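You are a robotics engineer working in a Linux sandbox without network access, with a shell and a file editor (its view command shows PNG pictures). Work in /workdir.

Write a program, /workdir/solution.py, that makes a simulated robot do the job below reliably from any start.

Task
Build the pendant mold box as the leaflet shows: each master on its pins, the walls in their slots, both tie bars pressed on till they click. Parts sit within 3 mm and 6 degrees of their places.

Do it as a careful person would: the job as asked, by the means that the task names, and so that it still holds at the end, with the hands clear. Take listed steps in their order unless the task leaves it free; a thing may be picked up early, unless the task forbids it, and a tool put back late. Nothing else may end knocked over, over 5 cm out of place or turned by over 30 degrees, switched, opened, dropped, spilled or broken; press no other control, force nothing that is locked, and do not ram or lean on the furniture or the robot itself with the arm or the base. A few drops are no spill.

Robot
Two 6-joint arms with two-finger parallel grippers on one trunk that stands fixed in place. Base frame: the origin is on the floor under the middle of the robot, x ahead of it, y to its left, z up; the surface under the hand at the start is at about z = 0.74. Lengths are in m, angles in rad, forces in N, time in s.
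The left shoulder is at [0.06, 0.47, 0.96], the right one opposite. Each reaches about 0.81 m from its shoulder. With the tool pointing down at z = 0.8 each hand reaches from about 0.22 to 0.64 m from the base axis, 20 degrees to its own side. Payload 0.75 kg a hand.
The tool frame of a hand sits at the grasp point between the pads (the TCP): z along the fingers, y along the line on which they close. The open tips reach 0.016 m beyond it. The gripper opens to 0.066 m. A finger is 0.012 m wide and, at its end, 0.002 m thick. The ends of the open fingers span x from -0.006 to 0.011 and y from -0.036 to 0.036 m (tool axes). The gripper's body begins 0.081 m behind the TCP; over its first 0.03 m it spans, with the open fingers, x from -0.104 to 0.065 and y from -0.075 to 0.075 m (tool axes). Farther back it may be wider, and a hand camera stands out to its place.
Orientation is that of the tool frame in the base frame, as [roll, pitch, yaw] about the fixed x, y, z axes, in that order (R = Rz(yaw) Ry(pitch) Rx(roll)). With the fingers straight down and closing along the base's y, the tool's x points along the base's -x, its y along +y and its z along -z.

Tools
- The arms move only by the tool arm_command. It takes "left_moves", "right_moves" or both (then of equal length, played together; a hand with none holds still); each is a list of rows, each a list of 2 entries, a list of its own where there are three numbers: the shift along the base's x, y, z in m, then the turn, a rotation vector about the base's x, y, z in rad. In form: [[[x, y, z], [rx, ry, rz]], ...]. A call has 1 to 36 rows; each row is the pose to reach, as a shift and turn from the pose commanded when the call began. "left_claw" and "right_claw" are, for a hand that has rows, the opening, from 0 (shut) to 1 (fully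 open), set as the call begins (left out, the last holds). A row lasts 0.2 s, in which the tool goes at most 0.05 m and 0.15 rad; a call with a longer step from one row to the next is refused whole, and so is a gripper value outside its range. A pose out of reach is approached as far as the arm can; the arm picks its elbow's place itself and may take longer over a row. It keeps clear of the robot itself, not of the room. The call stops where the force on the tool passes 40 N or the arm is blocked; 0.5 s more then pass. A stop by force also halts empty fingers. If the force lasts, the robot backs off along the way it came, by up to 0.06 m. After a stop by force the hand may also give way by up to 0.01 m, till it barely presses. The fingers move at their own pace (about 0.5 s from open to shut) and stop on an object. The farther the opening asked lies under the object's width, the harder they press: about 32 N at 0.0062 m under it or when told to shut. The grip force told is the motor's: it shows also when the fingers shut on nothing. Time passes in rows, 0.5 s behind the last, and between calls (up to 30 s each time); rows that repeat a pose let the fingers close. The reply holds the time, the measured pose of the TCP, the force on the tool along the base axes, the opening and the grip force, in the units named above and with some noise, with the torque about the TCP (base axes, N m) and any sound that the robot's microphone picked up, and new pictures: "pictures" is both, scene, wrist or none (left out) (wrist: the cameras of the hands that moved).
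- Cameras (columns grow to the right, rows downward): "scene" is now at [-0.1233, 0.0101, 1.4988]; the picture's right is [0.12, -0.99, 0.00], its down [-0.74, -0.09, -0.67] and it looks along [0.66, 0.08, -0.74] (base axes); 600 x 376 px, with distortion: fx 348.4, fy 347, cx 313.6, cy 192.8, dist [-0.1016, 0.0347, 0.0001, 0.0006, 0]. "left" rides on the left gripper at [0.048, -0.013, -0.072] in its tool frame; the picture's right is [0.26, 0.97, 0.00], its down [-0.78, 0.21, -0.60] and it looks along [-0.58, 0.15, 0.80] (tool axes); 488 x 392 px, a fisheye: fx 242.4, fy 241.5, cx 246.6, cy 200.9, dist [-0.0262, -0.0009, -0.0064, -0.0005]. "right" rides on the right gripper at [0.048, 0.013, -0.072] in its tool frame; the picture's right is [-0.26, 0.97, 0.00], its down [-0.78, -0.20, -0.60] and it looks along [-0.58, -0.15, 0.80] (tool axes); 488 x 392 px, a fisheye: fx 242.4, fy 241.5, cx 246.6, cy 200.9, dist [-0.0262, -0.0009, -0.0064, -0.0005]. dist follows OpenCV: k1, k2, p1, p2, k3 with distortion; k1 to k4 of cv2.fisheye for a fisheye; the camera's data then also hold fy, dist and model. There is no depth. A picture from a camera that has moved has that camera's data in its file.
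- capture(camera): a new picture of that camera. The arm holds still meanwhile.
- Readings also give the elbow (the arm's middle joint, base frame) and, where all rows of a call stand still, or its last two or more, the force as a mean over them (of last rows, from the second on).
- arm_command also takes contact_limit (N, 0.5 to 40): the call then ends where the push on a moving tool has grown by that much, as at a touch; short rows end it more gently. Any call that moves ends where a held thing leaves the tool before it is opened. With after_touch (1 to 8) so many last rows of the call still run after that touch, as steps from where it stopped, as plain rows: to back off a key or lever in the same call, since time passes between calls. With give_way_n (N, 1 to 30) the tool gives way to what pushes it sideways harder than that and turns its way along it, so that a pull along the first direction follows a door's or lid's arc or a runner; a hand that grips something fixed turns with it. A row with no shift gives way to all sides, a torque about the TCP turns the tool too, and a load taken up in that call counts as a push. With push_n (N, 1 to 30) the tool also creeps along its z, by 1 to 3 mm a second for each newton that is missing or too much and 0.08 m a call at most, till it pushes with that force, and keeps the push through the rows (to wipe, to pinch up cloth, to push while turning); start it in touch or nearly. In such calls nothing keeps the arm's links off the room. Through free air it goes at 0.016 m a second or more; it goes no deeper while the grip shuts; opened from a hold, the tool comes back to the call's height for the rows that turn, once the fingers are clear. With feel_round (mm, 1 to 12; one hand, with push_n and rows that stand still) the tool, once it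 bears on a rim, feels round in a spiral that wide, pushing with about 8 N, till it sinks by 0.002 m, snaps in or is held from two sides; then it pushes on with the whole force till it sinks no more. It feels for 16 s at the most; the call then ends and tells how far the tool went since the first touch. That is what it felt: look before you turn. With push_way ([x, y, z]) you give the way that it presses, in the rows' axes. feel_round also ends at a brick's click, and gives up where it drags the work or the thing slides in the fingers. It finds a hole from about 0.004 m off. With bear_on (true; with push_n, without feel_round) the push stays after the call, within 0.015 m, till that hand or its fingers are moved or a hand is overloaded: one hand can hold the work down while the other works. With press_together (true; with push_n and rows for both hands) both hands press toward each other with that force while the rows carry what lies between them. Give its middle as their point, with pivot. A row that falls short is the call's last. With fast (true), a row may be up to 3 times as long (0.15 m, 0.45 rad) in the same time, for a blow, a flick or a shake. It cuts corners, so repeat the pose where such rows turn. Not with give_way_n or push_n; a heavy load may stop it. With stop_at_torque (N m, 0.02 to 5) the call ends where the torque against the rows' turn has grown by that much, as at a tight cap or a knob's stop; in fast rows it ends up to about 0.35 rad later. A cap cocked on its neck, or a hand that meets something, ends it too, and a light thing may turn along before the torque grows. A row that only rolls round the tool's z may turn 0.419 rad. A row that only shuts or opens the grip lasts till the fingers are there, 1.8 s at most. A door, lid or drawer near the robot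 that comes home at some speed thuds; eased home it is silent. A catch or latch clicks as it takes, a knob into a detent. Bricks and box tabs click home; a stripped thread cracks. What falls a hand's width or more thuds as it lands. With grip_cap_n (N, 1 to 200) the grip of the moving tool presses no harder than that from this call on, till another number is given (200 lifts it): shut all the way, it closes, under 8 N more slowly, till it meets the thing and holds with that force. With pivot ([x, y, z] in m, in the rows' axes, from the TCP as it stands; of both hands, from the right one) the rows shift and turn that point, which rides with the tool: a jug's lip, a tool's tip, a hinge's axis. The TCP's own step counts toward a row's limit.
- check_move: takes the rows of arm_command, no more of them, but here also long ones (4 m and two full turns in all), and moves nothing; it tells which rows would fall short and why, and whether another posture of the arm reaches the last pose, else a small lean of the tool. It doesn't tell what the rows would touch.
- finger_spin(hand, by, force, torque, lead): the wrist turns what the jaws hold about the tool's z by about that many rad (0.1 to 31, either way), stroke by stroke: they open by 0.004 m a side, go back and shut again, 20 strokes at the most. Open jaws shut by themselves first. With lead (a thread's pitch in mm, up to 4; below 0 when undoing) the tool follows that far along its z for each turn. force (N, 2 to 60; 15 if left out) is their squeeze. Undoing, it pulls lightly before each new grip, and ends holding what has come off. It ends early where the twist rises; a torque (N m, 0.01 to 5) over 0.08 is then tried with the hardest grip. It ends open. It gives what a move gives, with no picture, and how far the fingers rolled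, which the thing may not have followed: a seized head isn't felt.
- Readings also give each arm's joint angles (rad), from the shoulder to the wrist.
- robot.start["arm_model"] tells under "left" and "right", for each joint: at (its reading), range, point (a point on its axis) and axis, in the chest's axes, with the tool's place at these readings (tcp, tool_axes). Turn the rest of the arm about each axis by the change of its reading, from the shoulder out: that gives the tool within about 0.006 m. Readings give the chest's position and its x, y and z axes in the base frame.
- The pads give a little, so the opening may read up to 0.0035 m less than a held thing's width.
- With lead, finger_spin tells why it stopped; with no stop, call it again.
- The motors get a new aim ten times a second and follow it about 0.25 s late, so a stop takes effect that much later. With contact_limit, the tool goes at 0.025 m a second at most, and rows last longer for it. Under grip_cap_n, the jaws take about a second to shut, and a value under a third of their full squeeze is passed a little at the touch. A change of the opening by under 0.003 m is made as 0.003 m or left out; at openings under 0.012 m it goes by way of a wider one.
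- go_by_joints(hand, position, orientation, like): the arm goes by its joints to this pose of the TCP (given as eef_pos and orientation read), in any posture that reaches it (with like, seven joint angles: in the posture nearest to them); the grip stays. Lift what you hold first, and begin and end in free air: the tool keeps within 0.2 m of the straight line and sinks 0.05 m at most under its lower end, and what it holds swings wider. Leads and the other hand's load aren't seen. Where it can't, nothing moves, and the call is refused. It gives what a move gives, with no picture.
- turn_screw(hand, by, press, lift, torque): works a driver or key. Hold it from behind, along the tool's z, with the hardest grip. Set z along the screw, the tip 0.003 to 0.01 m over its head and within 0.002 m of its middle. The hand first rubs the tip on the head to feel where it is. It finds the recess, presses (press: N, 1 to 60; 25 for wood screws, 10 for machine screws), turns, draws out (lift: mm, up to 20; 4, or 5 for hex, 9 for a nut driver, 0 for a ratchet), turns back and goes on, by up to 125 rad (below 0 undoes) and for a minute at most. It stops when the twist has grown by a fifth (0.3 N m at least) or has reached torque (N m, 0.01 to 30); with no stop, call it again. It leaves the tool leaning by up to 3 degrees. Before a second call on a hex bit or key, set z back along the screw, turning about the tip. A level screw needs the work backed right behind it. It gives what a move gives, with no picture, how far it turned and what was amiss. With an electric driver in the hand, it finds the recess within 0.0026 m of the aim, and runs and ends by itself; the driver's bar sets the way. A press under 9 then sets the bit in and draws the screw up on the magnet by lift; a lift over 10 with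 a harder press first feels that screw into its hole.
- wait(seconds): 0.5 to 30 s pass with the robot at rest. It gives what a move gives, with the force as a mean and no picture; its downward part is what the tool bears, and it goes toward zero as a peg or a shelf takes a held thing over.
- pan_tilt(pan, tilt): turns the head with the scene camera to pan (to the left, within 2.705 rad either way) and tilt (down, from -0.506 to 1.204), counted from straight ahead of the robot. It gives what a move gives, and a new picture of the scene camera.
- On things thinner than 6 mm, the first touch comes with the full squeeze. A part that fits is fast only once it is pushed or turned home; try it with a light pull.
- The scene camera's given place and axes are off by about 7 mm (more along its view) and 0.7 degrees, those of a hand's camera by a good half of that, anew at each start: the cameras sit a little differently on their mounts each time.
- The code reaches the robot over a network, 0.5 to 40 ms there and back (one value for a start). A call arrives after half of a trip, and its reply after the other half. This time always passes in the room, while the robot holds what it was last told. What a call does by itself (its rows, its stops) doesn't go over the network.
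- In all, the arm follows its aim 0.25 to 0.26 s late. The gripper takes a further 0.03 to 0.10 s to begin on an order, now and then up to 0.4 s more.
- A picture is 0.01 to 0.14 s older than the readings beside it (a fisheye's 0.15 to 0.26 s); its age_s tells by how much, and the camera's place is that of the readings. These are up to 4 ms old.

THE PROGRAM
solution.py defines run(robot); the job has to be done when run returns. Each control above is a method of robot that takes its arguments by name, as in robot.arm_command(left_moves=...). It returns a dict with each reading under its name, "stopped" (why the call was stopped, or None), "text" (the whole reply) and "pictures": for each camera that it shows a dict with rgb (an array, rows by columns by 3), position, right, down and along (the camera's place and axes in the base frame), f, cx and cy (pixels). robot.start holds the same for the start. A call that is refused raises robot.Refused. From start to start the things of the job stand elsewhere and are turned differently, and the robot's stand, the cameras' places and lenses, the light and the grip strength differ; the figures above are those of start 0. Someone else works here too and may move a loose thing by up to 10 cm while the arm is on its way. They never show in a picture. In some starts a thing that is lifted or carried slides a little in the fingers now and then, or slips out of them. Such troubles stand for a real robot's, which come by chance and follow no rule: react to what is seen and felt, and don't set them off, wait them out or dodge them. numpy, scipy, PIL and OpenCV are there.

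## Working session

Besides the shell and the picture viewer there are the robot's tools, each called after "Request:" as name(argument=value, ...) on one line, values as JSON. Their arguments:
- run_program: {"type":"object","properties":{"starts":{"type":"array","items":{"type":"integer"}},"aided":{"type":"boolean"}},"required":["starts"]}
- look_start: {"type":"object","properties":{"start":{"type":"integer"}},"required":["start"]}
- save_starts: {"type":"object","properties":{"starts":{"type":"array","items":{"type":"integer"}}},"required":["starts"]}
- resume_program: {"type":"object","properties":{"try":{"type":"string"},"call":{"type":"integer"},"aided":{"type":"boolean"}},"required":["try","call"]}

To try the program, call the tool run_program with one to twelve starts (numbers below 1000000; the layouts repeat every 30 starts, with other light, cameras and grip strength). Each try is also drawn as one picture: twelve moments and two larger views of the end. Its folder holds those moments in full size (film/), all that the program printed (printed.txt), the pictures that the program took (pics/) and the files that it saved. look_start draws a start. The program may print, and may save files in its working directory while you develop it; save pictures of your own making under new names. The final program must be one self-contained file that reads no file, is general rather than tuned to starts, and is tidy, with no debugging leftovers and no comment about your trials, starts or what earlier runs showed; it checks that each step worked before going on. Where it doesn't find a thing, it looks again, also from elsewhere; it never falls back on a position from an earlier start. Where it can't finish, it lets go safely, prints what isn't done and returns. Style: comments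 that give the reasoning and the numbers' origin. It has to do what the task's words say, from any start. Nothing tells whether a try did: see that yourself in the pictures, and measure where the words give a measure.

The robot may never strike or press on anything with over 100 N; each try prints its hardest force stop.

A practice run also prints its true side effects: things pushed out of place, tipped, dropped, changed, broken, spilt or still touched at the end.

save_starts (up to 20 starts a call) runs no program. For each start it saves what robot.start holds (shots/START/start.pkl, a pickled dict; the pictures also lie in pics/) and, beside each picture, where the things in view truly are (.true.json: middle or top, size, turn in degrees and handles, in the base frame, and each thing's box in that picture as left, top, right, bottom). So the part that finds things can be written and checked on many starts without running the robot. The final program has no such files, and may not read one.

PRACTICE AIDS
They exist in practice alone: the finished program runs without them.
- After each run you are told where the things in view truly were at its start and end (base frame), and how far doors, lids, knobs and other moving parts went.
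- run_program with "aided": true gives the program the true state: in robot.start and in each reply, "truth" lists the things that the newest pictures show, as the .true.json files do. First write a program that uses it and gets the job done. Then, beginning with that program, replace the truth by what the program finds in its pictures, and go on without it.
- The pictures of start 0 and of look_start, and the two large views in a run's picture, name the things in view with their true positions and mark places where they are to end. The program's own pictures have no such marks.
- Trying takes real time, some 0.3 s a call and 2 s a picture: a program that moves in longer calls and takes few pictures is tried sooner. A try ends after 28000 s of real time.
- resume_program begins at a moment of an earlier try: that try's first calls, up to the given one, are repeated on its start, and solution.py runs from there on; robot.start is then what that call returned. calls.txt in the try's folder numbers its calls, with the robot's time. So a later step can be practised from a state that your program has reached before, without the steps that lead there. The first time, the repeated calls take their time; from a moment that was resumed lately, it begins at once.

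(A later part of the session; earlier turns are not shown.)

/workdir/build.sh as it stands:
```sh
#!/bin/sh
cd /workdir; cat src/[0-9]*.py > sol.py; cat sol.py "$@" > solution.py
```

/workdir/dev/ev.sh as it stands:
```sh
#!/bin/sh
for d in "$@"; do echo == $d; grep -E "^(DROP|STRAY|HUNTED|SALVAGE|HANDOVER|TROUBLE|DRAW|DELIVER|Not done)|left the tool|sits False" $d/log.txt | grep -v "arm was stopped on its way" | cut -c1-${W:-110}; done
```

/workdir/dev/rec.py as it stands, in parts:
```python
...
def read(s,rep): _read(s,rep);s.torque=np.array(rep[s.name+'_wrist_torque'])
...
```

```bash
cd /workdir; sed -n 251,500p src/6_job.py; cat dev/rec.py
```

```text
                break
            push = max(push + min((step - sunk) / MM, 3) - 0.7, 0)
            if not entered and off()[2] < inside:
                # From here on the fit guides the part. A wall with one end on a post, though, swings in
                # the fingers under 2 N, which only a picture shows.
                entered = True
                if model in WALLS:
                    self.see(arm, arm.held)
                    if norm(off()[3:5]) > 2 * DEG:
                        return False
                target[:2, 3] = arm.tool()[:2, 3]
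        if model not in WALLS:
            self.world.look(arm)
        return off()[2] < min(0.55 * entry, 7 * MM) and norm(off()[:2]) < 4 * MM and norm(off()[3:]) < 5 * DEG

    def insert(self, arm, carrier, seat, entry):
        """Sets the held part into its seat on the base or the rack; tells whether it went in.

        The arm arrives within about a millimetre, which is just the play of the fits; so a try that
        ends on the rim is taken back and made afresh, and nothing is forced.
        """
        world, part = self.world, arm.held

        def tool_at(height):
            return shift(*aside, height) @ world.pose(carrier) @ seat @ inv(part.seat)

        def off():
            return change(world.pose(carrier) @ seat, world.pose(part))

        def hover(lift):
            if norm(change(planned, world.pose(carrier))[:3]) > 15 * MM:
                raise Trouble("the %s has been moved" % carrier.model.name)
            if norm(change(gripped, part.seat)[3:]) > 8 * DEG:  # the hand may not have room like that
                raise Trouble("the %s has swung in the fingers" % part.model.name)
            arm.move(tool_at(entry + lift), step=0.015, within=0.4 * lift)
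            self.see(arm, part, carrier)
            return arm.miss(tool_at(entry + lift)) < 2 * MM

        planned, gripped, aside = world.pose(carrier), part.seat, np.zeros(2)
        arm.failures.append(tool_at(0))  # till it has worked: a way that keeps failing gives place to a new grip
        self.travel(arm, arm.above(tool_at(0)))
        self.see(arm, part, carrier)
        hover(12 * MM)
        for attempt in range(6):
            any(hover(4 * MM) for _ in range(3))
            before = part.seat
            if self.lower(arm, tool_at(0), off, entry):
                arm.failures.pop()
                part.carrier, part.seat = carrier, seat
                self.let_go(arm, PLAY)
                return True
            arm.follow([shift(z=entry + 8 * MM - off()[2]) @ arm.tool()], step=0.006, force=TOUCH)
            self.see(arm, part, carrier)
            # An end that was pushed up has met something, so the next try shuns that end. With no such hint
            # and after repeated misses, the aim goes round by the golden angle, in case the sight is biased.
            lean = (arm.tool() @ part.seat - arm.tool() @ before)[:2, 2]
            if part.model not in MASTERS and norm(lean) > 1 * DEG:
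                aside = np.clip(aside + 0.8 * MM * unit(lean), -2 * MM, 2 * MM)
            elif attempt:
                aside = 1.2 * MM * np.array([np.cos(2.4 * attempt), np.sin(2.4 * attempt)])
        return False

    def build_in(self, arm, seat):
        world, part = self.world, arm.held
        arm.sounds.clear()
        if not self.insert(arm, world.base, seat, entry_height(part.model)):
            self.put_aside(arm)
            raise Trouble("the %s did not go in" % part.model.name)
        if arm.clicked():
            self.latched.add(part)
        for _ in range(2):
            if world.sits(self.see(arm, world.base), part):
                return
            arm.move(arm.above(arm.tool()), within=0.02)
        world.lose(part)
        self.latched.discard(part)
        raise Trouble("the %s does not sit in its place" % part.kind.name)

    def latch(self, bar):
        """Presses a bar on with the shut fingertips; a grip on it could lever it off again."""
        plan = self.planner.pressing(bar, self.world.pose(bar))
        arm, tool = plan.arm, self.touch(plan)
        arm.sounds.clear()
        arm.press(30)
        arm.move(shift(z=23 * MM) @ tool, step=0.012, within=0.02)
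        if not arm.clicked():
            arm.failures.append(tool)
            raise Trouble("the tie bar did not click")
        self.latched.add(bar)

    # ------------------------------------------------------------ deciding what comes next

    def bring_base_near(self):
        plan, poses, in_the_way = self.planner.drag(self.todo(), 2 + self.drags)
        if plan.merit < IMPOSSIBLE:
            self.drags += 1
            raise Trouble("there is no room to pull the base within reach")
        if not in_the_way:
            self.drags += 1
            return self.drag(plan, poses)
        part, margin = in_the_way[0], prism(rectangle(0.115, 0.095), -PLATE, 0)
        keep_out = [(BASE.solids[0], T) for T in poses[::2]] + [(solid, plan.goal) for solid in BASE.solids + [margin]]
        self.pass_on(self.planner.relay(part, dict(PLACES)[part.model], plan.goal, keep_out))

    def pass_on(self, plan):
        self.pick(plan)
        self.set_down(plan.arm, plan.goal @ plan.grasp)

    def rescue(self, part):
        """Takes up a part that lies askew or on its side; a flat one is laid on the table for a proper grip."""
        plan = best_of(self.planner.salvage(arm, part, self.todo()) for arm in self.arms)
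        self.pick(plan)
        if part.model in (*MASTERS, BAR):
            self.put_aside(plan.arm)

    def deliver(self, arm):
        """Goes on with a part that is still in the hand after a setback: to its place, or back for a new grip."""
        world, part, todo = self.world, arm.held, self.todo()
        if part not in world.look(arm).seen:
            # Either the background misleads, or the part dangles by a corner; bare table tells which.
            tool = self.planner.free_spot(arm)
            arm.move(arm.above(arm.tool(), 0.08), arm.above(tool, 0.08), step=0.015, within=0.02)
            if part not in world.look(arm).seen:
                return self.set_down(arm, tool)
        if part.model is not part.kind:
            giver = self.other(self.planner.builder(part, todo))
            plan, upright = self.planner.meeting(giver, self.other(giver), todo) if arm is giver else (None, None)
            if plan and plan.merit > IMPOSSIBLE:
                return self.hand_over(giver, plan, upright)
            return self.set_down(arm, self.planner.free_spot(arm, giver))
        if part.model is PLACES[todo[0]][0] and abs(part.seat[1, 2]) < 4 * DEG:
            seats = [seat for k in todo if PLACES[k][0] is part.model for seat in ways_round(*PLACES[k])]
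            merit = self.planner.onward(arm, world.pose(world.base) @ seats @ inv(part.seat), BASE.rest)
            if merit.max() > -0.5:
                return self.build_in(arm, seats[merit.argmax()])
        self.put_aside(arm)

    def put_aside(self, arm):
        """Frees the hand: a wall goes back into the rack if the hand reaches that, anything else on the table."""
        world, model = self.world, arm.held.model
        if model in WALLS:
            seats = [seat for carrier, slot in world.free_seats(model) if carrier is world.rack
                     for seat in ways_round(model, slot)]
            merit = self.planner.onward(arm, world.pose(world.rack) @ seats @ inv(arm.held.seat), TABLE + RACK.height)
            if merit.max() > -3:
                seat = seats[merit.argmax()]
                if not self.insert(arm, world.rack, seat, RACK.height - seat[2, 3]):
                    raise Trouble("the %s did not go back into the rack" % model.name)
                return
        builder = self.planner.builder(arm.held, self.todo()) if model in WALLS else None
        self.set_down(arm, self.planner.free_spot(arm, builder))

    def recover(self):
        """After a setback: finds out what the hands hold, and lifts them clear."""
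        reply = self.robot.wait(seconds=2)  # till what may have fallen has come to rest
        for arm in self.arms:
            arm.read(reply)
            lost = arm.held is not None and arm.gap < EMPTY
            if lost:
                self.world.lose(arm.held)
                arm.held = None
            if arm.tool()[2, 3] < raised(arm.tool())[2, 3] - 0.01:
                arm.follow([arm.above(arm.tool())], step=0.012)
            if lost:
                arm.grip(OPENING)
                self.world.look(arm)
        if self.troubles.count(self.troubles[-1]) % 3 == 0:  # the same again and again: the map may be wrong
            for thing in self.world.loose():
                if thing.known and thing is not self.world.leaflet:
                    self.world.lose(thing)

    def step(self):
        world, todo = self.world, self.todo()
        for thing in self.wanted():
            if self.planner and thing.spot is not None and not thing.known:
                self.hunt(thing)
        if self.wanted():
            self.survey()
        if self.wanted():
            raise Trouble("the %s was not found" % self.wanted()[0].model.name)
        planner = self.planner = self.planner or Planner(world)
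        for arm in self.arms:
            if arm.held:
                return self.deliver(arm)
        for part in world.loose():
            if part.askew or part.model is not part.kind:
                return self.rescue(part)
        if self.unlatched():
            return self.latch(self.unlatched()[0])
        if planner.overreach(todo)(world.pose(world.base)[None])[0] > 4 * MM * self.drags:
            return self.bring_base_near()
        model = PLACES[todo[0]][0]
        parts = [part for part in world.things if part.model is model and part.carrier is not world.base]
        plans = {k: best_of(planner.direct(arm, part, PLACES[k][1]) for part in parts for arm in self.arms)
                 for k in todo if PLACES[k][0] is model}
        # Of two like places, the harder wall goes first, while there is a choice; of the bars, the easier.
        k = (min if model in WALLS else max)(plans, key=lambda k: plans[k].merit)
        if plans[k].merit > (IMPOSSIBLE if model in WALLS else 1.5):
            self.pick(plans[k])
            self.build_in(plans[k].arm, plans[k].goal)
        elif model in WALLS or all(planner.placeable(arm, parts[0], [k]).max() < IMPOSSIBLE for arm in self.arms):
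            self.bring_base_near()
        else:
            self.pass_on(best_of(planner.relay(part, PLACES[k][1]) for part in parts))

    def attempt(self, action):
        """Runs an action, after clearing up behind the last one if that failed; gives what went wrong, if anything."""
        try:
            if self.troubles:
                self.recover()
            action()
            self.troubles.clear()
        except (Trouble, self.robot.Refused, ValueError) as trouble:  # the last: a search had nothing to choose from
            self.troubles.append(str(trouble))
            return trouble

    def left_to_do(self):
        return (["the %s is not in its place" % PLACES[k][0].name for k in self.todo()]
                + ["a tie bar has not clicked"] * len(self.unlatched()))

    def withdraw(self):
        """Sets down what a hand may still hold, and takes both hands well clear."""
        for arm in self.arms:
            if arm.held:
                self.set_down(arm, self.planner.free_spot(arm))
            self.park(arm)


def run(robot):
    job, trouble, fruitless, least = Job(robot), None, 0, np.inf
    # A part takes up to four steps when all goes well; sixteen without one more part in place are given up.
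    while job.left_to_do() and fruitless < 16:
        trouble = job.attempt(job.step) or trouble
        done = len(job.todo()) + len(job.left_to_do())
        fruitless, least = (fruitless + 1) * (done >= least), min(done, least)
    any(job.attempt(job.withdraw) is None for _ in range(3))
    if job.left_to_do():
        print("Not done: %s. The last trouble: %s." % ("; ".join(job.left_to_do()), trouble))


# ======== development recorder
import pickle,time,traceback,copy,io
np.set_printoptions(linewidth=200,suppress=True)
U6=np.r_[[MM]*3,[DEG]*3]
import sys,types,builtins
_m=types.ModuleType('sol')
for _k,_v in list(globals().items()):
    if isinstance(_v,type) and _v.__module__==__name__: _v.__module__='sol';setattr(_m,_k,_v)
sys.modules['sol']=_m
def print(*a):
    with open('log.txt','a') as f: builtins.print(*a,file=f)
class Rec:
    n=0;job=None;looks=0;last=''
class Proxy:
    def __init__(s,r): s.__dict__['r']=r
    def __getattr__(s,k):
        v=getattr(s.r,k)
        if k in('start','Refused'): return v
        def call(**kw):
            Rec.n+=1;rep=v(**kw)
            if k=='arm_command':
                Rec.last=rep['text']
                extra=[l for l in rep['text'].split('\n') if not l.startswith(('time','left_','right_','chest','head pan','left joints','right joints','stops so far'))]
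                extra=[l for l in extra if l!='stopped=None']
                if extra or rep['stopped']: print('   [%d] %s | %s'%(Rec.n,' / '.join(extra)[:400],'S' if rep['stopped'] else '-'))
            return rep
        return call
def overlay(m,view,sc=2):
    P=view.picture;im=cv2.resize(P.rgb[...,::-1],None,fx=sc,fy=sc,interpolation=cv2.INTER_CUBIC)
    for t in [t for t in m.loose() if t.known]+([view.eye.held] if view.eye.held else []):
        e,s=m.shape(t)
        if not len(e): continue
        T=inv(view.eye.camera())@m.pose(t);e=visible_edges(P,T,e,s,m.screens(view.eye,t))
        for u in P.project(apply(T,e.point)): cv2.circle(im,tuple(int(v) for v in np.round((u*sc+(sc-1)/2)*8)),5,(0,255,0) if t in view.seen else (0,0,255),-1,cv2.LINE_AA,3)
    return im
class Pk(pickle.Pickler):
    def persistent_id(s,o):
        if isinstance(o,Proxy): return 'robot'
        if isinstance(o,Model): return o.name
def dump(o,name):
    with open(name,'wb') as f: Pk(f).dump(o)
FITS=[]
_locate=locate
def locate(*a,**k):
    f=_locate(*a,**k);FITS.append((a[1],a[2],f));return f
def fitline(thing):
    if not FITS: return ''
    T,C,f=FITS[-1];d=to_vector(inv(T)@f.T)
    return '%s sh%.2f m%.0f d%s'%(thing.model.name[:5],f.share,d@np.linalg.inv(C)@d,(d/U6).round(1))
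LINES=[]
_obs=Map.observe
def observe(s,view,thing,*a):
    FITS.clear();r=_obs(s,view,thing,*a)
    if r is False or r and (thing is s.base and view.eye.held or a): LINES.append(('LOST ' if r is False else 'found ' if a else '')+fitline(thing))
    return r
Map.observe=observe
_held=Map.observe_held
def observe_held(s,view):
    FITS.clear();p=view.eye.held;old=p.seat;r=_held(s,view)
    LINES.append('held %s sh%s d%s'%(p.model.name[:5],'/'.join('%.2f'%((f[2].share+f[2].plain)/2) for f in FITS),(to_vector(inv(old)@p.seat)/U6).round(1)));return r
Map.observe_held=observe_held
_cap=Map.capture
def capture(s,eye):
    v=_cap(s,eye);Rec.looks+=1
    if SAVE:
        g=[(a,a.glances) for a in(s.left,s.right)]
        for a,_ in g: a.glances=[0]*5
        P=copy.copy(v.picture);P.smooth=None;P.blocked=None;P.rgb=cv2.imencode('.png',P.rgb)[1]
        dump((s,eye,P),'look%03d.pkl'%Rec.looks)
        for a,x in g: a.glances=x
    return v
Map.capture=capture
_look=Map.look
def look(s,eye,*a):
    LINES.clear();t0=time.process_time();v=_look(s,eye,*a)
    print('  L%d[%d] %s %.1fs seen:%s | %s'%(Rec.looks,Rec.n,eye.name[0],time.process_time()-t0,','.join(sorted(t.model.name[:2] for t in v.seen)),' | '.join(LINES)))
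    if SAVE: cv2.imwrite('look%03d.jpg'%Rec.looks,overlay(s,v),[cv2.IMWRITE_JPEG_QUALITY,88])
    return v
Map.look=look
def trace(tag,arm,d=None,lag=0):
    if d is None: d=change(arm.reading,arm.command)
    print('  %s[%d] %s lag%.1f F%s gap%.1f'%(tag,Rec.n,(d/U6).round(1),lag*1000,arm.force.round(0),arm.gap*1000))
_latch=Job.latch
def latch(s,bar): print('LATCH[%d]'%Rec.n);return _latch(s,bar)
Job.latch=latch
def wrapstep(name):
    f=getattr(Job,name)
    def g(s,plan,*a,**k):
        if isinstance(plan,Arm): print('%s[%d] %s %s'%(name.upper(),Rec.n,plan.name,plan.held.model.name))
        else: print('%s[%d] %s %s at %s merit %.1f lean %.0f width %.0f'%('SALVAGE' if plan.part.askew or plan.part.model is not plan.part.kind else name.upper(),Rec.n,plan.arm.name,plan.part.model.name,s.world.pose(plan.part)[:2,3].round(3),plan.merit,np.arccos(-plan.grasp[2,2])/DEG,plan.width*1000))
        return f(s,plan,*a,**k)
    setattr(Job,name,g)
for _n in('pick','insert','set_down','drag','deliver'): wrapstep(_n)
_survey=Job.survey
def survey(s): print('SURVEY[%d]'%Rec.n,[t.model.name for t in s.world.missing()][:4]);return _survey(s)
Job.survey=survey
_sits=Map.sits
def sits(s,view,part):
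    FITS.clear();r=_sits(s,view,part);print('  sits',r,fitline(part));return r
Map.sits=sits
def rpy(T): return '%s rpy%s'%((T[:3,3]*1000).round(0),Rotation.from_matrix(T[:3,:3]).as_euler('xyz',True).round(0))
_fs=Map.find_stray
def find_stray(s,view,part):
    LINES.clear();t0=time.process_time();_fs(s,view,part)
    print('STRAY L%d %.0fs'%(Rec.looks,time.process_time()-t0),part.model.name,rpy(s.pose(part)) if part.known else 'none',' | '.join(LINES))
    if SAVE and part.known: cv2.imwrite('look%03d.jpg'%Rec.looks,overlay(s,view),[cv2.IMWRITE_JPEG_QUALITY,88])
Map.find_stray=find_stray
_hunt=Job.hunt
def hunt(s,t): print('HUNT[%d]'%Rec.n,t.model.name,t.spot.round(3));_hunt(s,t);print('HUNTED L%d'%Rec.looks,t.model.name,t.known and rpy(s.world.pose(t)),t.askew)
Job.hunt=hunt
_ho=Job.hand_over
def hand_over(s,giver,plan,up): print('HANDOVER[%d] L%d'%(Rec.n,Rec.looks),giver.name,'merit %.1f'%plan.merit,rpy(plan.goal),'grip',(inv(plan.part.seat)[:3,3]*1000).round(0),(plan.grasp[:3,3]*1000).round(0));_ho(s,giver,plan,up)
Job.hand_over=hand_over
CALLS=[]
_read=Arm.read
def read(s,rep): _read(s,rep);s.torque=np.array(rep[s.name+'_wrist_torque'])
Arm.read=read
_send=Arm.send
def send(s,commands,**o):
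    r=_send(s,commands,**o);CALLS.append((Rec.n,s.name,r,s.command,s.reading,s.force,s.torque,s.sag,s.band,s.gap,o));return r
Arm.send=send
_init=Job.__init__
def init(s,robot): Rec.job=s;_init(s,robot)
Job.__init__=init
_tinit=Trouble.__init__
def tinit(s,*a): print('TROUBLE[%d]'%Rec.n,*a);_tinit(s,*a)
Trouble.__init__=tinit
SAVE=True
_run=run
def run(robot):
    t0=time.time()
    try: _run(Proxy(robot))
    except Exception: print(traceback.format_exc()[-1500:]);builtins.print(traceback.format_exc()[-200:])
    pickle.dump(CALLS,open('calls.pkl','wb'))
    builtins.print('END placed',10-len(Rec.job.todo()),'latched',len(Rec.job.latched),'calls',Rec.n,'looks',Rec.looks,'real %.0fs cpu %.0fs'%(time.time()-t0,time.process_time()))
_do=Job.draw_out
def draw_out(s,part): print('DRAWOUT[%d]'%Rec.n,part.model.name,rpy(s.world.pose(part)));_do(s,part);print('DRAWN',part.spot.round(3))
Job.draw_out=draw_out
_att=Job.attempt
def attempt(s,a):
    r=_att(s,a)
    if r is not None and not isinstance(r,Trouble): print('TROUBLE-X',repr(r),''.join(traceback.format_tb(r.__traceback__)[-3:]))
    return r
Job.attempt=attempt
Rec.off=None
_lower=Job.lower
def lower(s,arm,target,off,entry):
    trace('hover',arm,off(),0);Rec.off=off
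    try: r=_lower(s,arm,target,off,entry)
    finally: Rec.off=None
    trace('borne',arm,off());return r
Job.lower=lower
_follow=Arm.follow
def follow(s,targets,step=.03,force=None,**o):
    r=_follow(s,targets,step,force,**o)
    if Rec.off: trace('down',s,Rec.off(),-force[2]*MM)
    return r
Arm.follow=follow
_press=Arm.press
def press(s,most): n=Rec.n;_press(s,most);print('  press',Rec.n-n,s.sounds,[round(c[5][2]) for c in CALLS[n-Rec.n:]])
Arm.press=press
```

```bash
cd /workdir; ./build.sh dev/rec.py; python3 -c "import ast;ast.parse(open('solution.py').read())"; df -h /workdir | tail -1
```

```text
/dev/vda        252G   15G   67G  18% /
```

Request:
run_program(starts=[428,425,430,431,432,433,434,435,436,437,438,439])

```text
start 428: the program ran to its end; ended at 884 s after 474 calls; force stops 0; side effects: none; picture: runs/037_start428/film.png
truly, at the start (base frame, m): mold box base middle [0.544, 0.034, 0.776], turned -78.0 degrees; heart master middle [0.391, -0.067, 0.746], turned -124.0 degrees; flower master middle [0.274, -0.259, 0.746], turned 45.0 degrees; teardrop master middle [0.273, -0.052, 0.746], turned 3.0 degrees; disc master middle [0.601, -0.108, 0.746], turned -179.0 degrees; long mold wall middle [0.272, 0.286, 0.77], turned -108.0 degrees; short mold wall middle [0.319, 0.271, 0.77], turned -108.0 degrees; long mold wall middle [0.367, 0.255, 0.77], turned -108.0 degrees; short mold wall middle [0.414, 0.24, 0.77], turned -108.0 degrees; tie bar middle [0.389, 0.043, 0.747], turned -27.0 degrees; tie bar middle [0.467, -0.239, 0.747], turned 66.0 degrees; wall rack middle [0.343, 0.263, 0.749], turned -108.0 degrees
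truly, at the end (base frame, m): mold box base middle [0.515, 0.108, 0.776], turned -89.0 degrees; heart master middle [0.538, 0.142, 0.762], turned -89.0 degrees; flower master middle [0.54, 0.076, 0.762], turned 91.0 degrees; teardrop master middle [0.492, 0.141, 0.762], turned -89.0 degrees; disc master middle [0.492, 0.075, 0.762], turned 91.0 degrees; long mold wall middle [0.461, 0.107, 0.778], turned 91.0 degrees; short mold wall middle [0.517, 0.033, 0.778], turned -179.0 degrees; long mold wall middle [0.57, 0.109, 0.778], turned 91.0 degrees; short mold wall middle [0.513, 0.183, 0.778], turned -179.0 degrees; tie bar middle [0.514, 0.186, 0.808], turned -89.0 degrees; tie bar middle [0.517, 0.03, 0.808], turned 91.0 degrees; wall rack middle [0.339, 0.264, 0.749], turned -108.0 degrees
END placed 10 latched 2 calls 474 looks 124 real 1230s cpu 127s

start 425: the program ran to its end; ended at 823 s after 437 calls; force stops 0; side effects: none; picture: runs/037_start425/film.png
truly, at the start (base frame, m): mold box base middle [0.468, -0.007, 0.776], turned -69.0 degrees; heart master middle [0.277, 0.046, 0.746], turned -103.0 degrees; flower master middle [0.289, -0.036, 0.745], turned 64.0 degrees; teardrop master middle [0.22, -0.297, 0.746], turned -135.0 degrees; disc master middle [0.221, -0.026, 0.746], turned 131.0 degrees; long mold wall middle [0.23, 0.219, 0.77], turned -103.0 degrees; short mold wall middle [0.279, 0.208, 0.77], turned -103.0 degrees; long mold wall middle [0.328, 0.197, 0.77], turned -103.0 degrees; short mold wall middle [0.377, 0.186, 0.77], turned -103.0 degrees; tie bar middle [0.329, -0.239, 0.747], turned 40.0 degrees; tie bar middle [0.501, -0.242, 0.747], turned -54.0 degrees; wall rack middle [0.303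, 0.202, 0.749], turned -103.0 degrees
truly, at the end (base frame, m): mold box base middle [0.466, 0.06, 0.776], turned -99.0 degrees; heart master middle [0.494, 0.089, 0.762], turned -99.0 degrees; flower master middle [0.485, 0.023, 0.762], turned 81.0 degrees; teardrop master middle [0.449, 0.096, 0.762], turned -98.0 degrees; disc master middle [0.438, 0.031, 0.762], turned -99.0 degrees; long mold wall middle [0.412, 0.068, 0.778], turned -99.0 degrees; short mold wall middle [0.477, 0.134, 0.778], turned 171.0 degrees; long mold wall middle [0.521, 0.051, 0.778], turned 81.0 degrees; short mold wall middle [0.455, -0.014, 0.778], turned 171.0 degrees; tie bar middle [0.454, -0.017, 0.808], turned 81.0 degrees; tie bar middle [0.478, 0.137, 0.808], turned 81.0 degrees; wall rack middle [0.299, 0.204, 0.749], turned -103.0 degrees
END placed 10 latched 2 calls 437 looks 115 real 1180s cpu 120s

start 430: the program ran to its end; ended at 781 s after 429 calls; force stops 0; side effects: none; picture: runs/037_start430/film.png
truly, at the start (base frame, m): mold box base middle [0.469, -0.059, 0.776], turned 33.0 degrees; heart master middle [0.196, -0.318, 0.746], turned -75.0 degrees; flower master middle [0.292, 0.05, 0.745], turned 164.0 degrees; teardrop master middle [0.239, -0.121, 0.746], turned -145.0 degrees; disc master middle [0.23, 0.009, 0.746], turned 162.0 degrees; long mold wall middle [0.244, 0.202, 0.77], turned -108.0 degrees; short mold wall middle [0.291, 0.186, 0.77], turned -108.0 degrees; long mold wall middle [0.339, 0.171, 0.77], turned -108.0 degrees; short mold wall middle [0.386, 0.155, 0.77], turned -108.0 degrees; tie bar middle [0.344, -0.267, 0.747], turned -118.0 degrees; tie bar middle [0.504, -0.253, 0.747], turned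 -41.0 degrees; wall rack middle [0.315, 0.178, 0.749], turned -108.0 degrees
truly, at the end (base frame, m): mold box base middle [0.483, 0.006, 0.776], turned 31.0 degrees; heart master middle [0.443, 0.008, 0.762], turned 31.0 degrees; flower master middle [0.499, 0.044, 0.762], turned -148.0 degrees; teardrop master middle [0.467, -0.03, 0.762], turned 32.0 degrees; disc master middle [0.524, 0.003, 0.762], turned 30.0 degrees; long mold wall middle [0.455, 0.053, 0.778], turned 31.0 degrees; short mold wall middle [0.419, -0.033, 0.778], turned 122.0 degrees; long mold wall middle [0.512, -0.041, 0.778], turned -149.0 degrees; short mold wall middle [0.547, 0.045, 0.778], turned 122.0 degrees; tie bar middle [0.55, 0.047, 0.808], turned -149.0 degrees; tie bar middle [0.417, -0.034, 0.808], turned 31.0 degrees; wall rack middle [0.31, 0.181, 0.749], turned -108.0 degrees
END placed 10 latched 2 calls 429 looks 110 real 1110s cpu 103s

start 431: the program ran to its end; ended at 749 s after 391 calls; force stops 0; side effects: none; picture: runs/037_start431/film.png
truly, at the start (base frame, m): mold box base middle [0.41, 0.018, 0.776], turned 92.0 degrees; heart master middle [0.275, -0.194, 0.746], turned -176.0 degrees; flower master middle [0.269, -0.068, 0.746], turned 177.0 degrees; teardrop master middle [0.532, -0.191, 0.746], turned 58.0 degrees; disc master middle [0.534, -0.079, 0.746], turned 124.0 degrees; long mold wall middle [0.284, 0.181, 0.77], turned -68.0 degrees; short mold wall middle [0.33, 0.2, 0.77], turned -68.0 degrees; long mold wall middle [0.376, 0.218, 0.77], turned -68.0 degrees; short mold wall middle [0.423, 0.237, 0.77], turned -68.0 degrees; tie bar middle [0.329, -0.31, 0.747], turned -88.0 degrees; tie bar middle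 [0.443, -0.172, 0.747], turned -4.0 degrees; wall rack middle [0.353, 0.209, 0.749], turned -68.0 degrees
truly, at the end (base frame, m): mold box base middle [0.411, 0.028, 0.776], turned 86.0 degrees; heart master middle [0.386, -0.003, 0.762], turned 86.0 degrees; flower master middle [0.39, 0.062, 0.762], turned -94.0 degrees; teardrop master middle [0.432, -0.007, 0.762], turned 85.0 degrees; disc master middle [0.438, 0.059, 0.762], turned 86.0 degrees; long mold wall middle [0.467, 0.023, 0.778], turned 86.0 degrees; short mold wall middle [0.417, 0.102, 0.778], turned 176.0 degrees; long mold wall middle [0.357, 0.032, 0.778], turned 86.0 degrees; short mold wall middle [0.406, -0.047, 0.778], turned 176.0 degrees; tie bar middle [0.417, 0.105, 0.808], turned 86.0 degrees; tie bar middle [0.406, -0.05, 0.808], turned 86.0 degrees; wall rack middle [0.352, 0.209, 0.749], turned -68.0 degrees
END placed 10 latched 2 calls 391 looks 107 real 1100s cpu 102s

start 432: the program ran to its end; ended at 783 s after 420 calls; force stops 0; side effects: none; picture: runs/037_start432/film.png
truly, at the start (base frame, m): mold box base middle [0.423, 0.103, 0.776], turned -111.0 degrees; heart master middle [0.422, -0.236, 0.746], turned -112.0 degrees; flower master middle [0.503, -0.201, 0.746], turned -35.0 degrees; teardrop master middle [0.344, -0.102, 0.746], turned 96.0 degrees; disc master middle [0.421, -0.156, 0.746], turned -102.0 degrees; long mold wall middle [0.302, 0.336, 0.77], turned -98.0 degrees; short mold wall middle [0.351, 0.329, 0.77], turned -98.0 degrees; long mold wall middle [0.401, 0.322, 0.77], turned -98.0 degrees; short mold wall middle [0.45, 0.315, 0.77], turned -98.0 degrees; tie bar middle [0.572, -0.13, 0.747], turned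 -76.0 degrees; tie bar middle [0.461, -0.061, 0.747], turned 89.0 degrees; wall rack middle [0.376, 0.325, 0.749], turned -98.0 degrees; pendant mold box leaflet middle [0.679, 0.161, 0.873], turned -94.0 degrees
truly, at the end (base frame, m): mold box base middle [0.423, 0.103, 0.776], turned -111.0 degrees; heart master middle [0.456, 0.125, 0.762], turned -111.0 degrees; flower master middle [0.433, 0.064, 0.762], turned -111.0 degrees; teardrop master middle [0.413, 0.142, 0.762], turned -111.0 degrees; disc master middle [0.388, 0.081, 0.762], turned 69.0 degrees; long mold wall middle [0.372, 0.122, 0.778], turned -111.0 degrees; short mold wall middle [0.45, 0.172, 0.778], turned 159.0 degrees; long mold wall middle [0.474, 0.082, 0.778], turned 69.0 degrees; short mold wall middle [0.396, 0.032, 0.778], turned 159.0 degrees; tie bar middle [0.451, 0.175, 0.808], turned 69.0 degrees; tie bar middle [0.394, 0.03, 0.808], turned 69.0 degrees; wall rack middle [0.373, 0.326, 0.749], turned -98.0 degrees
END placed 10 latched 2 calls 420 looks 107 real 1093s cpu 97s

start 433: the program ran to its end; ended at 930 s after 493 calls; force stops 0; side effects: none; picture: runs/037_start433/film.png
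truly, at the start (base frame, m): mold box base middle [0.528, 0.101, 0.776], turned 67.0 degrees; heart master middle [0.294, 0.016, 0.746], turned 103.0 degrees; flower master middle [0.583, -0.146, 0.745], turned 141.0 degrees; teardrop master middle [0.306, -0.089, 0.746], turned 23.0 degrees; disc master middle [0.366, 0.025, 0.746], turned 103.0 degrees; long mold wall middle [0.303, 0.322, 0.77], turned -96.0 degrees; short mold wall middle [0.353, 0.317, 0.77], turned -96.0 degrees; long mold wall middle [0.403, 0.312, 0.77], turned -96.0 degrees; short mold wall middle [0.452, 0.306, 0.77], turned -96.0 degrees; tie bar middle [0.578, -0.074, 0.747], turned 101.0 degrees; tie bar middle [0.374, -0.208, 0.747], turned 104.0 degrees; wall rack middle [0.378, 0.314, 0.749], turned -96.0 degrees
truly, at the end (base frame, m): mold box base middle [0.486, 0.125, 0.776], turned 86.0 degrees; heart master middle [0.461, 0.094, 0.762], turned 86.0 degrees; flower master middle [0.465, 0.16, 0.762], turned -94.0 degrees; teardrop master middle [0.507, 0.091, 0.762], turned 86.0 degrees; disc master middle [0.513, 0.156, 0.762], turned 89.0 degrees; long mold wall middle [0.432, 0.129, 0.778], turned 86.0 degrees; short mold wall middle [0.492, 0.2, 0.778], turned 176.0 degrees; long mold wall middle [0.541, 0.122, 0.778], turned 86.0 degrees; short mold wall middle [0.481, 0.05, 0.778], turned 176.0 degrees; tie bar middle [0.492, 0.203, 0.808], turned -94.0 degrees; tie bar middle [0.481, 0.047, 0.808], turned -94.0 degrees; wall rack middle [0.376, 0.314, 0.749], turned -96.0 degrees
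END placed 10 latched 2 calls 493 looks 135 real 1326s cpu 162s

start 434: the program ran to its end; ended at 660 s after 389 calls; force stops 0; side effects: none; picture: runs/037_start434/film.png
truly, at the start (base frame, m): mold box base middle [0.515, 0.111, 0.776], turned 105.0 degrees; heart master middle [0.354, 0.229, 0.746], turned -93.0 degrees; flower master middle [0.256, 0.186, 0.745], turned -164.0 degrees; teardrop master middle [0.345, 0.075, 0.746], turned -15.0 degrees; disc master middle [0.249, 0.057, 0.746], turned -162.0 degrees; long mold wall middle [0.267, 0.31, 0.77], turned -68.0 degrees; short mold wall middle [0.314, 0.329, 0.77], turned -68.0 degrees; long mold wall middle [0.36, 0.348, 0.77], turned -68.0 degrees; short mold wall middle [0.406, 0.367, 0.77], turned -68.0 degrees; tie bar middle [0.399, -0.117, 0.747], turned -1.0 degrees; tie bar middle [0.569, -0.1, 0.747], turned 179.0 degrees; wall rack middle [0.337, 0.339, 0.749], turned -68.0 degrees
truly, at the end (base frame, m): mold box base middle [0.495, 0.138, 0.776], turned 98.0 degrees; heart master middle [0.476, 0.102, 0.762], turned 98.0 degrees; flower master middle [0.467, 0.167, 0.762], turned 98.0 degrees; teardrop master middle [0.523, 0.108, 0.762], turned 98.0 degrees; disc master middle [0.514, 0.174, 0.762], turned 97.0 degrees; long mold wall middle [0.441, 0.13, 0.778], turned 98.0 degrees; short mold wall middle [0.484, 0.212, 0.778], turned -172.0 degrees; long mold wall middle [0.549, 0.145, 0.778], turned 98.0 degrees; short mold wall middle [0.505, 0.064, 0.778], turned -172.0 degrees; tie bar middle [0.506, 0.061, 0.808], turned 98.0 degrees; tie bar middle [0.484, 0.215, 0.808], turned -82.0 degrees; wall rack middle [0.333, 0.338, 0.749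], turned -68.0 degrees
END placed 10 latched 2 calls 389 looks 102 real 985s cpu 86s

start 435: the program ran to its end; ended at 893 s after 466 calls; force stops 0; side effects: none; picture: runs/037_start435/film.png
truly, at the start (base frame, m): mold box base middle [0.511, 0.092, 0.776], turned -67.0 degrees; heart master middle [0.256, -0.024, 0.746], turned -147.0 degrees; flower master middle [0.378, -0.239, 0.746], turned 122.0 degrees; teardrop master middle [0.291, -0.086, 0.746], turned 8.0 degrees; disc master middle [0.354, -0.009, 0.746], turned 79.0 degrees; long mold wall middle [0.353, 0.307, 0.77], turned -81.0 degrees; short mold wall middle [0.402, 0.314, 0.77], turned -81.0 degrees; long mold wall middle [0.452, 0.322, 0.77], turned -81.0 degrees; short mold wall middle [0.501, 0.33, 0.77], turned -81.0 degrees; tie bar middle [0.408, -0.123, 0.747], turned -5.0 degrees; tie bar middle [0.518, -0.143, 0.747], turned -119.0 degrees; wall rack middle [0.427, 0.318, 0.749], turned -81.0 degrees
truly, at the end (base frame, m): mold box base middle [0.48, 0.132, 0.776], turned -78.0 degrees; heart master middle [0.496, 0.169, 0.762], turned -78.0 degrees; flower master middle [0.51, 0.105, 0.762], turned 102.0 degrees; teardrop master middle [0.451, 0.16, 0.762], turned -78.0 degrees; disc master middle [0.464, 0.095, 0.762], turned -78.0 degrees; long mold wall middle [0.427, 0.122, 0.778], turned 102.0 degrees; short mold wall middle [0.496, 0.059, 0.778], turned -168.0 degrees; long mold wall middle [0.534, 0.144, 0.778], turned 102.0 degrees; short mold wall middle [0.465, 0.206, 0.778], turned 12.0 degrees; tie bar middle [0.464, 0.209, 0.808], turned -78.0 degrees; tie bar middle [0.496, 0.056, 0.808], turned -78.0 degrees; wall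 rack middle [0.426, 0.318, 0.749], turned -81.0 degrees
END placed 10 latched 2 calls 466 looks 120 real 1210s cpu 112s

start 436: the program ran to its end; ended at 664 s after 376 calls; force stops 0; side effects: none; picture: runs/037_start436/film.png
truly, at the start (base frame, m): mold box base middle [0.347, 0.072, 0.776], turned 179.0 degrees; heart master middle [0.197, 0.178, 0.746], turned 90.0 degrees; flower master middle [0.383, -0.166, 0.746], turned 161.0 degrees; teardrop master middle [0.232, -0.053, 0.746], turned -110.0 degrees; disc master middle [0.246, -0.167, 0.746], turned 56.0 degrees; long mold wall middle [0.309, 0.238, 0.77], turned -87.0 degrees; short mold wall middle [0.359, 0.241, 0.77], turned -87.0 degrees; long mold wall middle [0.409, 0.243, 0.77], turned -87.0 degrees; short mold wall middle [0.459, 0.246, 0.77], turned -87.0 degrees; tie bar middle [0.493, -0.195, 0.747], turned -149.0 degrees; tie bar middle [0.506, 0.09, 0.747], turned -150.0 degrees; wall rack middle [0.384, 0.242, 0.749], turned -87.0 degrees; pendant mold box leaflet middle [0.71, 0.041, 0.873], turned -85.0 degrees
truly, at the end (base frame, m): mold box base middle [0.347, 0.072, 0.776], turned 180.0 degrees; heart master middle [0.38, 0.049, 0.762], turned 179.0 degrees; flower master middle [0.314, 0.049, 0.762], turned 180.0 degrees; teardrop master middle [0.38, 0.095, 0.762], turned 179.0 degrees; disc master middle [0.314, 0.096, 0.762], turned 0.0 degrees; long mold wall middle [0.348, 0.127, 0.778], turned 0.0 degrees; short mold wall middle [0.422, 0.071, 0.778], turned -90.0 degrees; long mold wall middle [0.347, 0.017, 0.778], turned 180.0 degrees; short mold wall middle [0.272, 0.072, 0.778], turned 90.0 degrees; tie bar middle [0.269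, 0.073, 0.808], turned 180.0 degrees; tie bar middle [0.425, 0.071, 0.808], turned 0.0 degrees; wall rack middle [0.381, 0.242, 0.749], turned -87.0 degrees
END placed 10 latched 2 calls 376 looks 97 real 987s cpu 77s

start 437: the program ran to its end; ended at 894 s after 518 calls; force stops 0; side effects: none; picture: runs/037_start437/film.png
truly, at the start (base frame, m): mold box base middle [0.507, 0.021, 0.776], turned -143.0 degrees; heart master middle [0.368, -0.234, 0.746], turned -94.0 degrees; flower master middle [0.569, -0.143, 0.746], turned -85.0 degrees; teardrop master middle [0.64, -0.172, 0.746], turned -44.0 degrees; disc master middle [0.31, -0.217, 0.746], turned 149.0 degrees; long mold wall middle [0.305, 0.204, 0.77], turned -74.0 degrees; short mold wall middle [0.353, 0.218, 0.77], turned -74.0 degrees; long mold wall middle [0.401, 0.231, 0.77], turned -74.0 degrees; short mold wall middle [0.449, 0.245, 0.77], turned -74.0 degrees; tie bar middle [0.266, 0.05, 0.747], turned 148.0 degrees; tie bar middle [0.595, -0.276, 0.747], turned 93.0 degrees; wall rack middle [0.377, 0.224, 0.749], turned -74.0 degrees
truly, at the end (base frame, m): mold box base middle [0.451, 0.07, 0.776], turned -168.0 degrees; heart master middle [0.488, 0.055, 0.762], turned -168.0 degrees; flower master middle [0.424, 0.04, 0.762], turned 12.0 degrees; teardrop master middle [0.478, 0.1, 0.762], turned -168.0 degrees; disc master middle [0.414, 0.087, 0.762], turned -168.0 degrees; long mold wall middle [0.44, 0.124, 0.778], turned -168.0 degrees; short mold wall middle [0.378, 0.054, 0.778], turned -78.0 degrees; long mold wall middle [0.463, 0.017, 0.778], turned -168.0 degrees; short mold wall middle [0.524, 0.086, 0.778], turned 102.0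 degrees; tie bar middle [0.375, 0.054, 0.808], turned 12.0 degrees; tie bar middle [0.527, 0.087, 0.808], turned -168.0 degrees; wall rack middle [0.375, 0.224, 0.749], turned -74.0 degrees
END placed 10 latched 2 calls 518 looks 139 real 1344s cpu 122s

start 438: the program ran to its end; ended at 783 s after 412 calls; force stops 0; side effects: none; picture: runs/037_start438/film.png
truly, at the start (base frame, m): mold box base middle [0.469, -0.032, 0.776], turned 90.0 degrees; heart master middle [0.356, -0.312, 0.746], turned -70.0 degrees; flower master middle [0.458, -0.275, 0.746], turned -159.0 degrees; teardrop master middle [0.271, -0.164, 0.746], turned 54.0 degrees; disc master middle [0.311, -0.098, 0.746], turned 77.0 degrees; long mold wall middle [0.289, 0.174, 0.77], turned -103.0 degrees; short mold wall middle [0.337, 0.163, 0.77], turned -103.0 degrees; long mold wall middle [0.386, 0.151, 0.77], turned -103.0 degrees; short mold wall middle [0.434, 0.139, 0.77], turned -103.0 degrees; tie bar middle [0.483, -0.205, 0.747], turned 101.0 degrees; tie bar middle [0.221, -0.281, 0.747], turned 143.0 degrees; wall rack middle [0.362, 0.157, 0.749], turned -103.0 degrees; pendant mold box leaflet middle [0.738, 0.001, 0.873], turned -104.0 degrees
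truly, at the end (base frame, m): mold box base middle [0.397, -0.044, 0.776], turned 52.0 degrees; heart master middle [0.358, -0.056, 0.762], turned 52.0 degrees; flower master middle [0.399, -0.003, 0.762], turned 52.0 degrees; teardrop master middle [0.395, -0.084, 0.762], turned 52.0 degrees; disc master middle [0.436, -0.033, 0.762], turned 51.0 degrees; long mold wall middle [0.44, -0.078, 0.778], turned -128.0 degrees; short mold wall middle [0.351, -0.103, 0.778], turned 142.0 degrees; long mold wall middle [0.354, -0.01, 0.778], turned 52.0 degrees; short mold wall middle [0.444, 0.014, 0.778], turned 142.0 degrees; tie bar middle [0.349, -0.105, 0.808], turned -128.0 degrees; tie bar middle [0.445, 0.017, 0.808], turned -128.0 degrees; wall rack middle [0.358, 0.158, 0.749], turned -104.0 degrees
END placed 10 latched 2 calls 412 looks 106 real 1221s cpu 134s

start 439: the program ran to its end; ended at 967 s after 522 calls; force stops 0; side effects: none; picture: runs/037_start439/film.png
truly, at the start (base frame, m): mold box base middle [0.482, -0.061, 0.776], turned 130.0 degrees; heart master middle [0.313, -0.11, 0.746], turned 0.0 degrees; flower master middle [0.262, -0.312, 0.745], turned -154.0 degrees; teardrop master middle [0.483, -0.33, 0.746], turned -17.0 degrees; disc master middle [0.262, -0.017, 0.746], turned -6.0 degrees; long mold wall middle [0.276, 0.156, 0.77], turned -85.0 degrees; short mold wall middle [0.326, 0.16, 0.77], turned -85.0 degrees; long mold wall middle [0.376, 0.164, 0.77], turned -85.0 degrees; short mold wall middle [0.426, 0.168, 0.77], turned -85.0 degrees; tie bar middle [0.337, -0.338, 0.747], turned -174.0 degrees; tie bar middle [0.587, -0.332, 0.747], turned 8.0 degrees; wall rack middle [0.351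, 0.162, 0.749], turned -85.0 degrees
truly, at the end (base frame, m): mold box base middle [0.355, -0.021, 0.776], turned -179.0 degrees; heart master middle [0.389, -0.043, 0.762], turned -179.0 degrees; flower master middle [0.323, -0.046, 0.762], turned -179.0 degrees; teardrop master middle [0.388, 0.004, 0.762], turned -179.0 degrees; disc master middle [0.322, 0.003, 0.762], turned 1.0 degrees; long mold wall middle [0.357, -0.076, 0.778], turned 1.0 degrees; short mold wall middle [0.281, -0.022, 0.778], turned -89.0 degrees; long mold wall middle [0.355, 0.034, 0.778], turned -179.0 degrees; short mold wall middle [0.43, -0.019, 0.778], turned 91.0 degrees; tie bar middle [0.433, -0.019, 0.808], turned 1.0 degrees; tie bar middle [0.278, -0.022, 0.808], turned 1.0 degrees; wall rack middle [0.35, 0.162, 0.749], turned -85.0 degrees
END placed 10 latched 2 calls 522 looks 136 real 1354s cpu 143s
```

```bash
cd /workdir; W=110 dev/ev.sh runs/037_* | head -90; echo; cat /tmp/meas.py | head -40; ls runs/037_start428 | grep -v look | head
```

```text
== runs/037_start425
   [69] stopped in row 10 (left hand): the held thing left the tool; the commanded pose is now the measured on
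STRAY L22 4s heart master [490.  86. 759.] rpy[  18.    1. -108.] 
HUNTED L23 heart master [487.  85. 761.] rpy[  17.    2. -108.] True
SALVAGE[77] left heart master at [0.487 0.085] merit 1.9 lean 0 width 38
== runs/037_start428
== runs/037_start430
== runs/037_start431
== runs/037_start432
== runs/037_start433
   [430] stopped in row 11 (left hand): the held thing left the tool; the commanded pose is now the measured o
STRAY L118 15s fallen tie bar [289. -53. 734.] rpy[  4.   3. 154.] 
HUNTED L119 fallen tie bar [285. -50. 738.] rpy[  3.   0. 154.] True
SALVAGE[437] right fallen tie bar at [ 0.285 -0.05 ] merit 5.3 lean 0 width 14
DELIVER[447] right fallen tie bar
HANDOVER[448] L123 right merit 9.6 [446.  51. 939.] rpy[ 135.   -0. -179.] grip [-26.   0.  24.] [26.  0. 20.]
DELIVER[464] left tie bar
== runs/037_start434
== runs/037_start435
TROUBLE[92] the heart master has been moved
HUNTED L103 tie bar [ 412. -124.  740.] rpy[ 0.  0. 83.] False
== runs/037_start436
TROUBLE[99] the disc master has been moved
== runs/037_start437
TROUBLE[174] the disc master did not go in
== runs/037_start438
== runs/037_start439
   [74] stopped in row 6 (right hand): the held thing left the tool; the commanded pose is now the measured on
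   [145] stopped in row 7 (right hand): the held thing left the tool; the commanded pose is now the measured o
STRAY L43 5s disc master [333.   5. 761.] rpy[  -2.  -16. -173.] 
HUNTED L44 disc master [332.   5. 761.] rpy[  -1.  -16. -173.] True
SALVAGE[154] left disc master at [0.332 0.005] merit 1.7 lean 11 width 34
   [414] stopped in row 9 (right hand): the held thing left the tool; the commanded pose is now the measured o
STRAY L109 20s fallen tie bar [ 628. -326.  742.] rpy[ -2.   0. 110.] 
HUNTED L110 fallen tie bar [ 626. -325.  742.] rpy[ -1.   0. 109.] True
SALVAGE[422] right fallen tie bar at [ 0.626 -0.325] merit 5.2 lean 7 width 14
DELIVER[430] right fallen tie bar
HANDOVER[431] L114 right merit 9.8 [397. -69. 940.] rpy[ 135.   -1. -179.] grip [-23.   1.  25.] [30.  0. 20.]
DELIVER[448] left tie bar

import numpy as np
# base(x,y,turn); heart, flower, teardrop, disc, long, short, long, short, bar, bar  (x,y,z,turn)
R={
400:[(.492,.025,31),(.452,.027,.762,31),(.508,.062,.762,-148),(.476,-.013,.762,31),(.533,.022,.762,31),(.464,.071,.778,31),(.428,-.014,.778,121),(.521,-.022,.778,-149),(.556,.063,.778,122),(.425,-.016,.808,-149),(.559,.065,.808,31)],
401:[(.412,.027,86),(.386,-.004,.762,86),(.39,.062,.762,86),(.433,-.007,.762,86),(.438,.058,.762,86),(.467,.023,.778,86),(.417,.102,.778,176),(.357,.031,.778,86),(.406,-.047,.778,176),(.417,.105,.808,86),(.406,-.051,.808,86)],
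402:[(.423,.103,-111),(.456,.125,.762,-111),(.433,.064,.762,-112),(.413,.142,.762,-111),(.389,.081,.762,68),(.372,.122,.778,-111),(.45,.173,.778,159),(.474,.082,.778,69),(.396,.033,.778,159),(.451,.175,.808,69),(.394,.03,.808,69)],
403:[(.482,.121,86),(.457,.09,.762,86),(.461,.156,.762,85),(.503,.086,.762,85),(.509,.152,.762,86),(.428,.125,.778,86),(.488,.196,.778,175),(.537,.117,.778,86),(.477,.046,.778,-4),(.476,.043,.808,86),(.488,.199,.808,-95)],
404:[(.493,.138,98),(.475,.102,.762,98),(.465,.168,.762,98),(.521,.109,.762,97),(.512,.174,.762,97),(.439,.13,.778,98),(.482,.212,.778,-172),(.548,.146,.778,98),(.504,.064,.778,-172),(.504,.061,.808,98),(.482,.216,.808,-82)],
405:[(.487,.132,-81),(.504,.168,.762,-81),(.516,.103,.762,100),(.458,.161,.762,-81),(.468,.096,.762,99),(.541,.141,.778,99),(.499,.058,.778,-171),(.433,.123,.778,-81),(.474,.206,.778,10),(.474,.209,.808,-81),(.499,.055,.808,-81)],
406:[(.347,.072,180),(.38,.048,.762,180),(.314,.048,.762,180),(.38,.095,.762,180),(.314,.096,.762,0),(.348,.127,.778,0),(.422,.072,.778,-90),(.347,.017,.778,180),(.272,.072,.778,90),(.269,.073,.808,180),(.425,.071,.808,0)],
407:[(.465,.063,-169),(.503,.047,.762,-169),(.438,.033,.762,11),(.494,.092,.762,-169),(.429,.081,.762,11),(.455,.117,.778,-169),(.392,.049,.778,-79),(.476,.009,.778,-169),(.539,.077,.778,101),(.389,.048,.808,-169),(.542,.078,.808,-169)],
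408:[(.399,-.048,51),(.361,-.059,.762,52),(.401,-.007,.762,52),(.396,-.088,.762,51),(.439,-.037,.762,-129),(.442,-.082,.778,-129),(.352,-.106,.778,141),(.356,-.014,.778,51),(.446,.01,.778,142),(.35,-.109,.808,-129),(.448,.013,.808,-129)],
409:[(.369,-.018,179),(.401,-.042,.762,179),(.336,-.041,.762,179),(.402,.005,.762,179),(.336,.007,.762,-1),(.368,-.073,.778,-1),(.294,-.017,.778,-91),(.37,.037,.778,179),(.444,-.02,.778,89),(.447,-.02,.808,-1),(.291,-.017,.808,-1)],
410:[(.424,.066,178),(.457,.042,.762,178),(.39,.043,.762,178),(.459,.087,.762,178),(.393,.091,.762,178),(.427,.121,.778,178),(.499,.063,.778,88),(.423,.011,.778,178),(.35,.068,.778,-92),(.502,.063,.808,-2),(.347,.069,.808,-2)],
411:[(.424,.131,175),(.455,.105,.762,175),(.39,.11,.762,-5),(.459,.152,.762,175),(.394,.158,.762,175),(.43,.186,.778,-5),(.5,.124,.778,-95),(.42,.076,.778,175),(.35,.137,.778,-95),(.502,.124,.808,175),(.347,.138,.808,175)]}
P=[[(-33,23)],[(33,24)],[(-33,-23)],[(33,-24)],[(0,55),(0,-55)],[(75,0),(-75,0)],[(0,55),(0,-55)],[(75,0),(-75,0)],[(78,0),(-78,0)],[(78,0),(-78,0)]]
Y=[(0,360),(0,180),(0,360),(0,180),(0,180),(90,180),(0,180),(90,180),(0,180),(0,180)]
for s,r in R.items():
    bx,by,bt=r[0];c,sn=np.cos(np.radians(bt)),np.sin(np.radians(bt));d=[];a=[]
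    for (x,y,z,t),pp,(y0,per) in zip(r[1:],P,Y):
        u=np.array([c*(x-bx)+sn*(y-by),-sn*(x-bx)+c*(y-by)])*1e3
        d.append(min(np.hypot(*(u-p)) for p in pp)); a.append(abs((t-bt-y0+per/2)%per-per/2))
    print(s,'worst mm %.1f'%max(d),'worst deg',max(a),'z',sorted({p[2] for p in r[1:]}))
calls.pkl
calls.txt
film
film.png
log.txt
pics
printed.txt
solution.py
```

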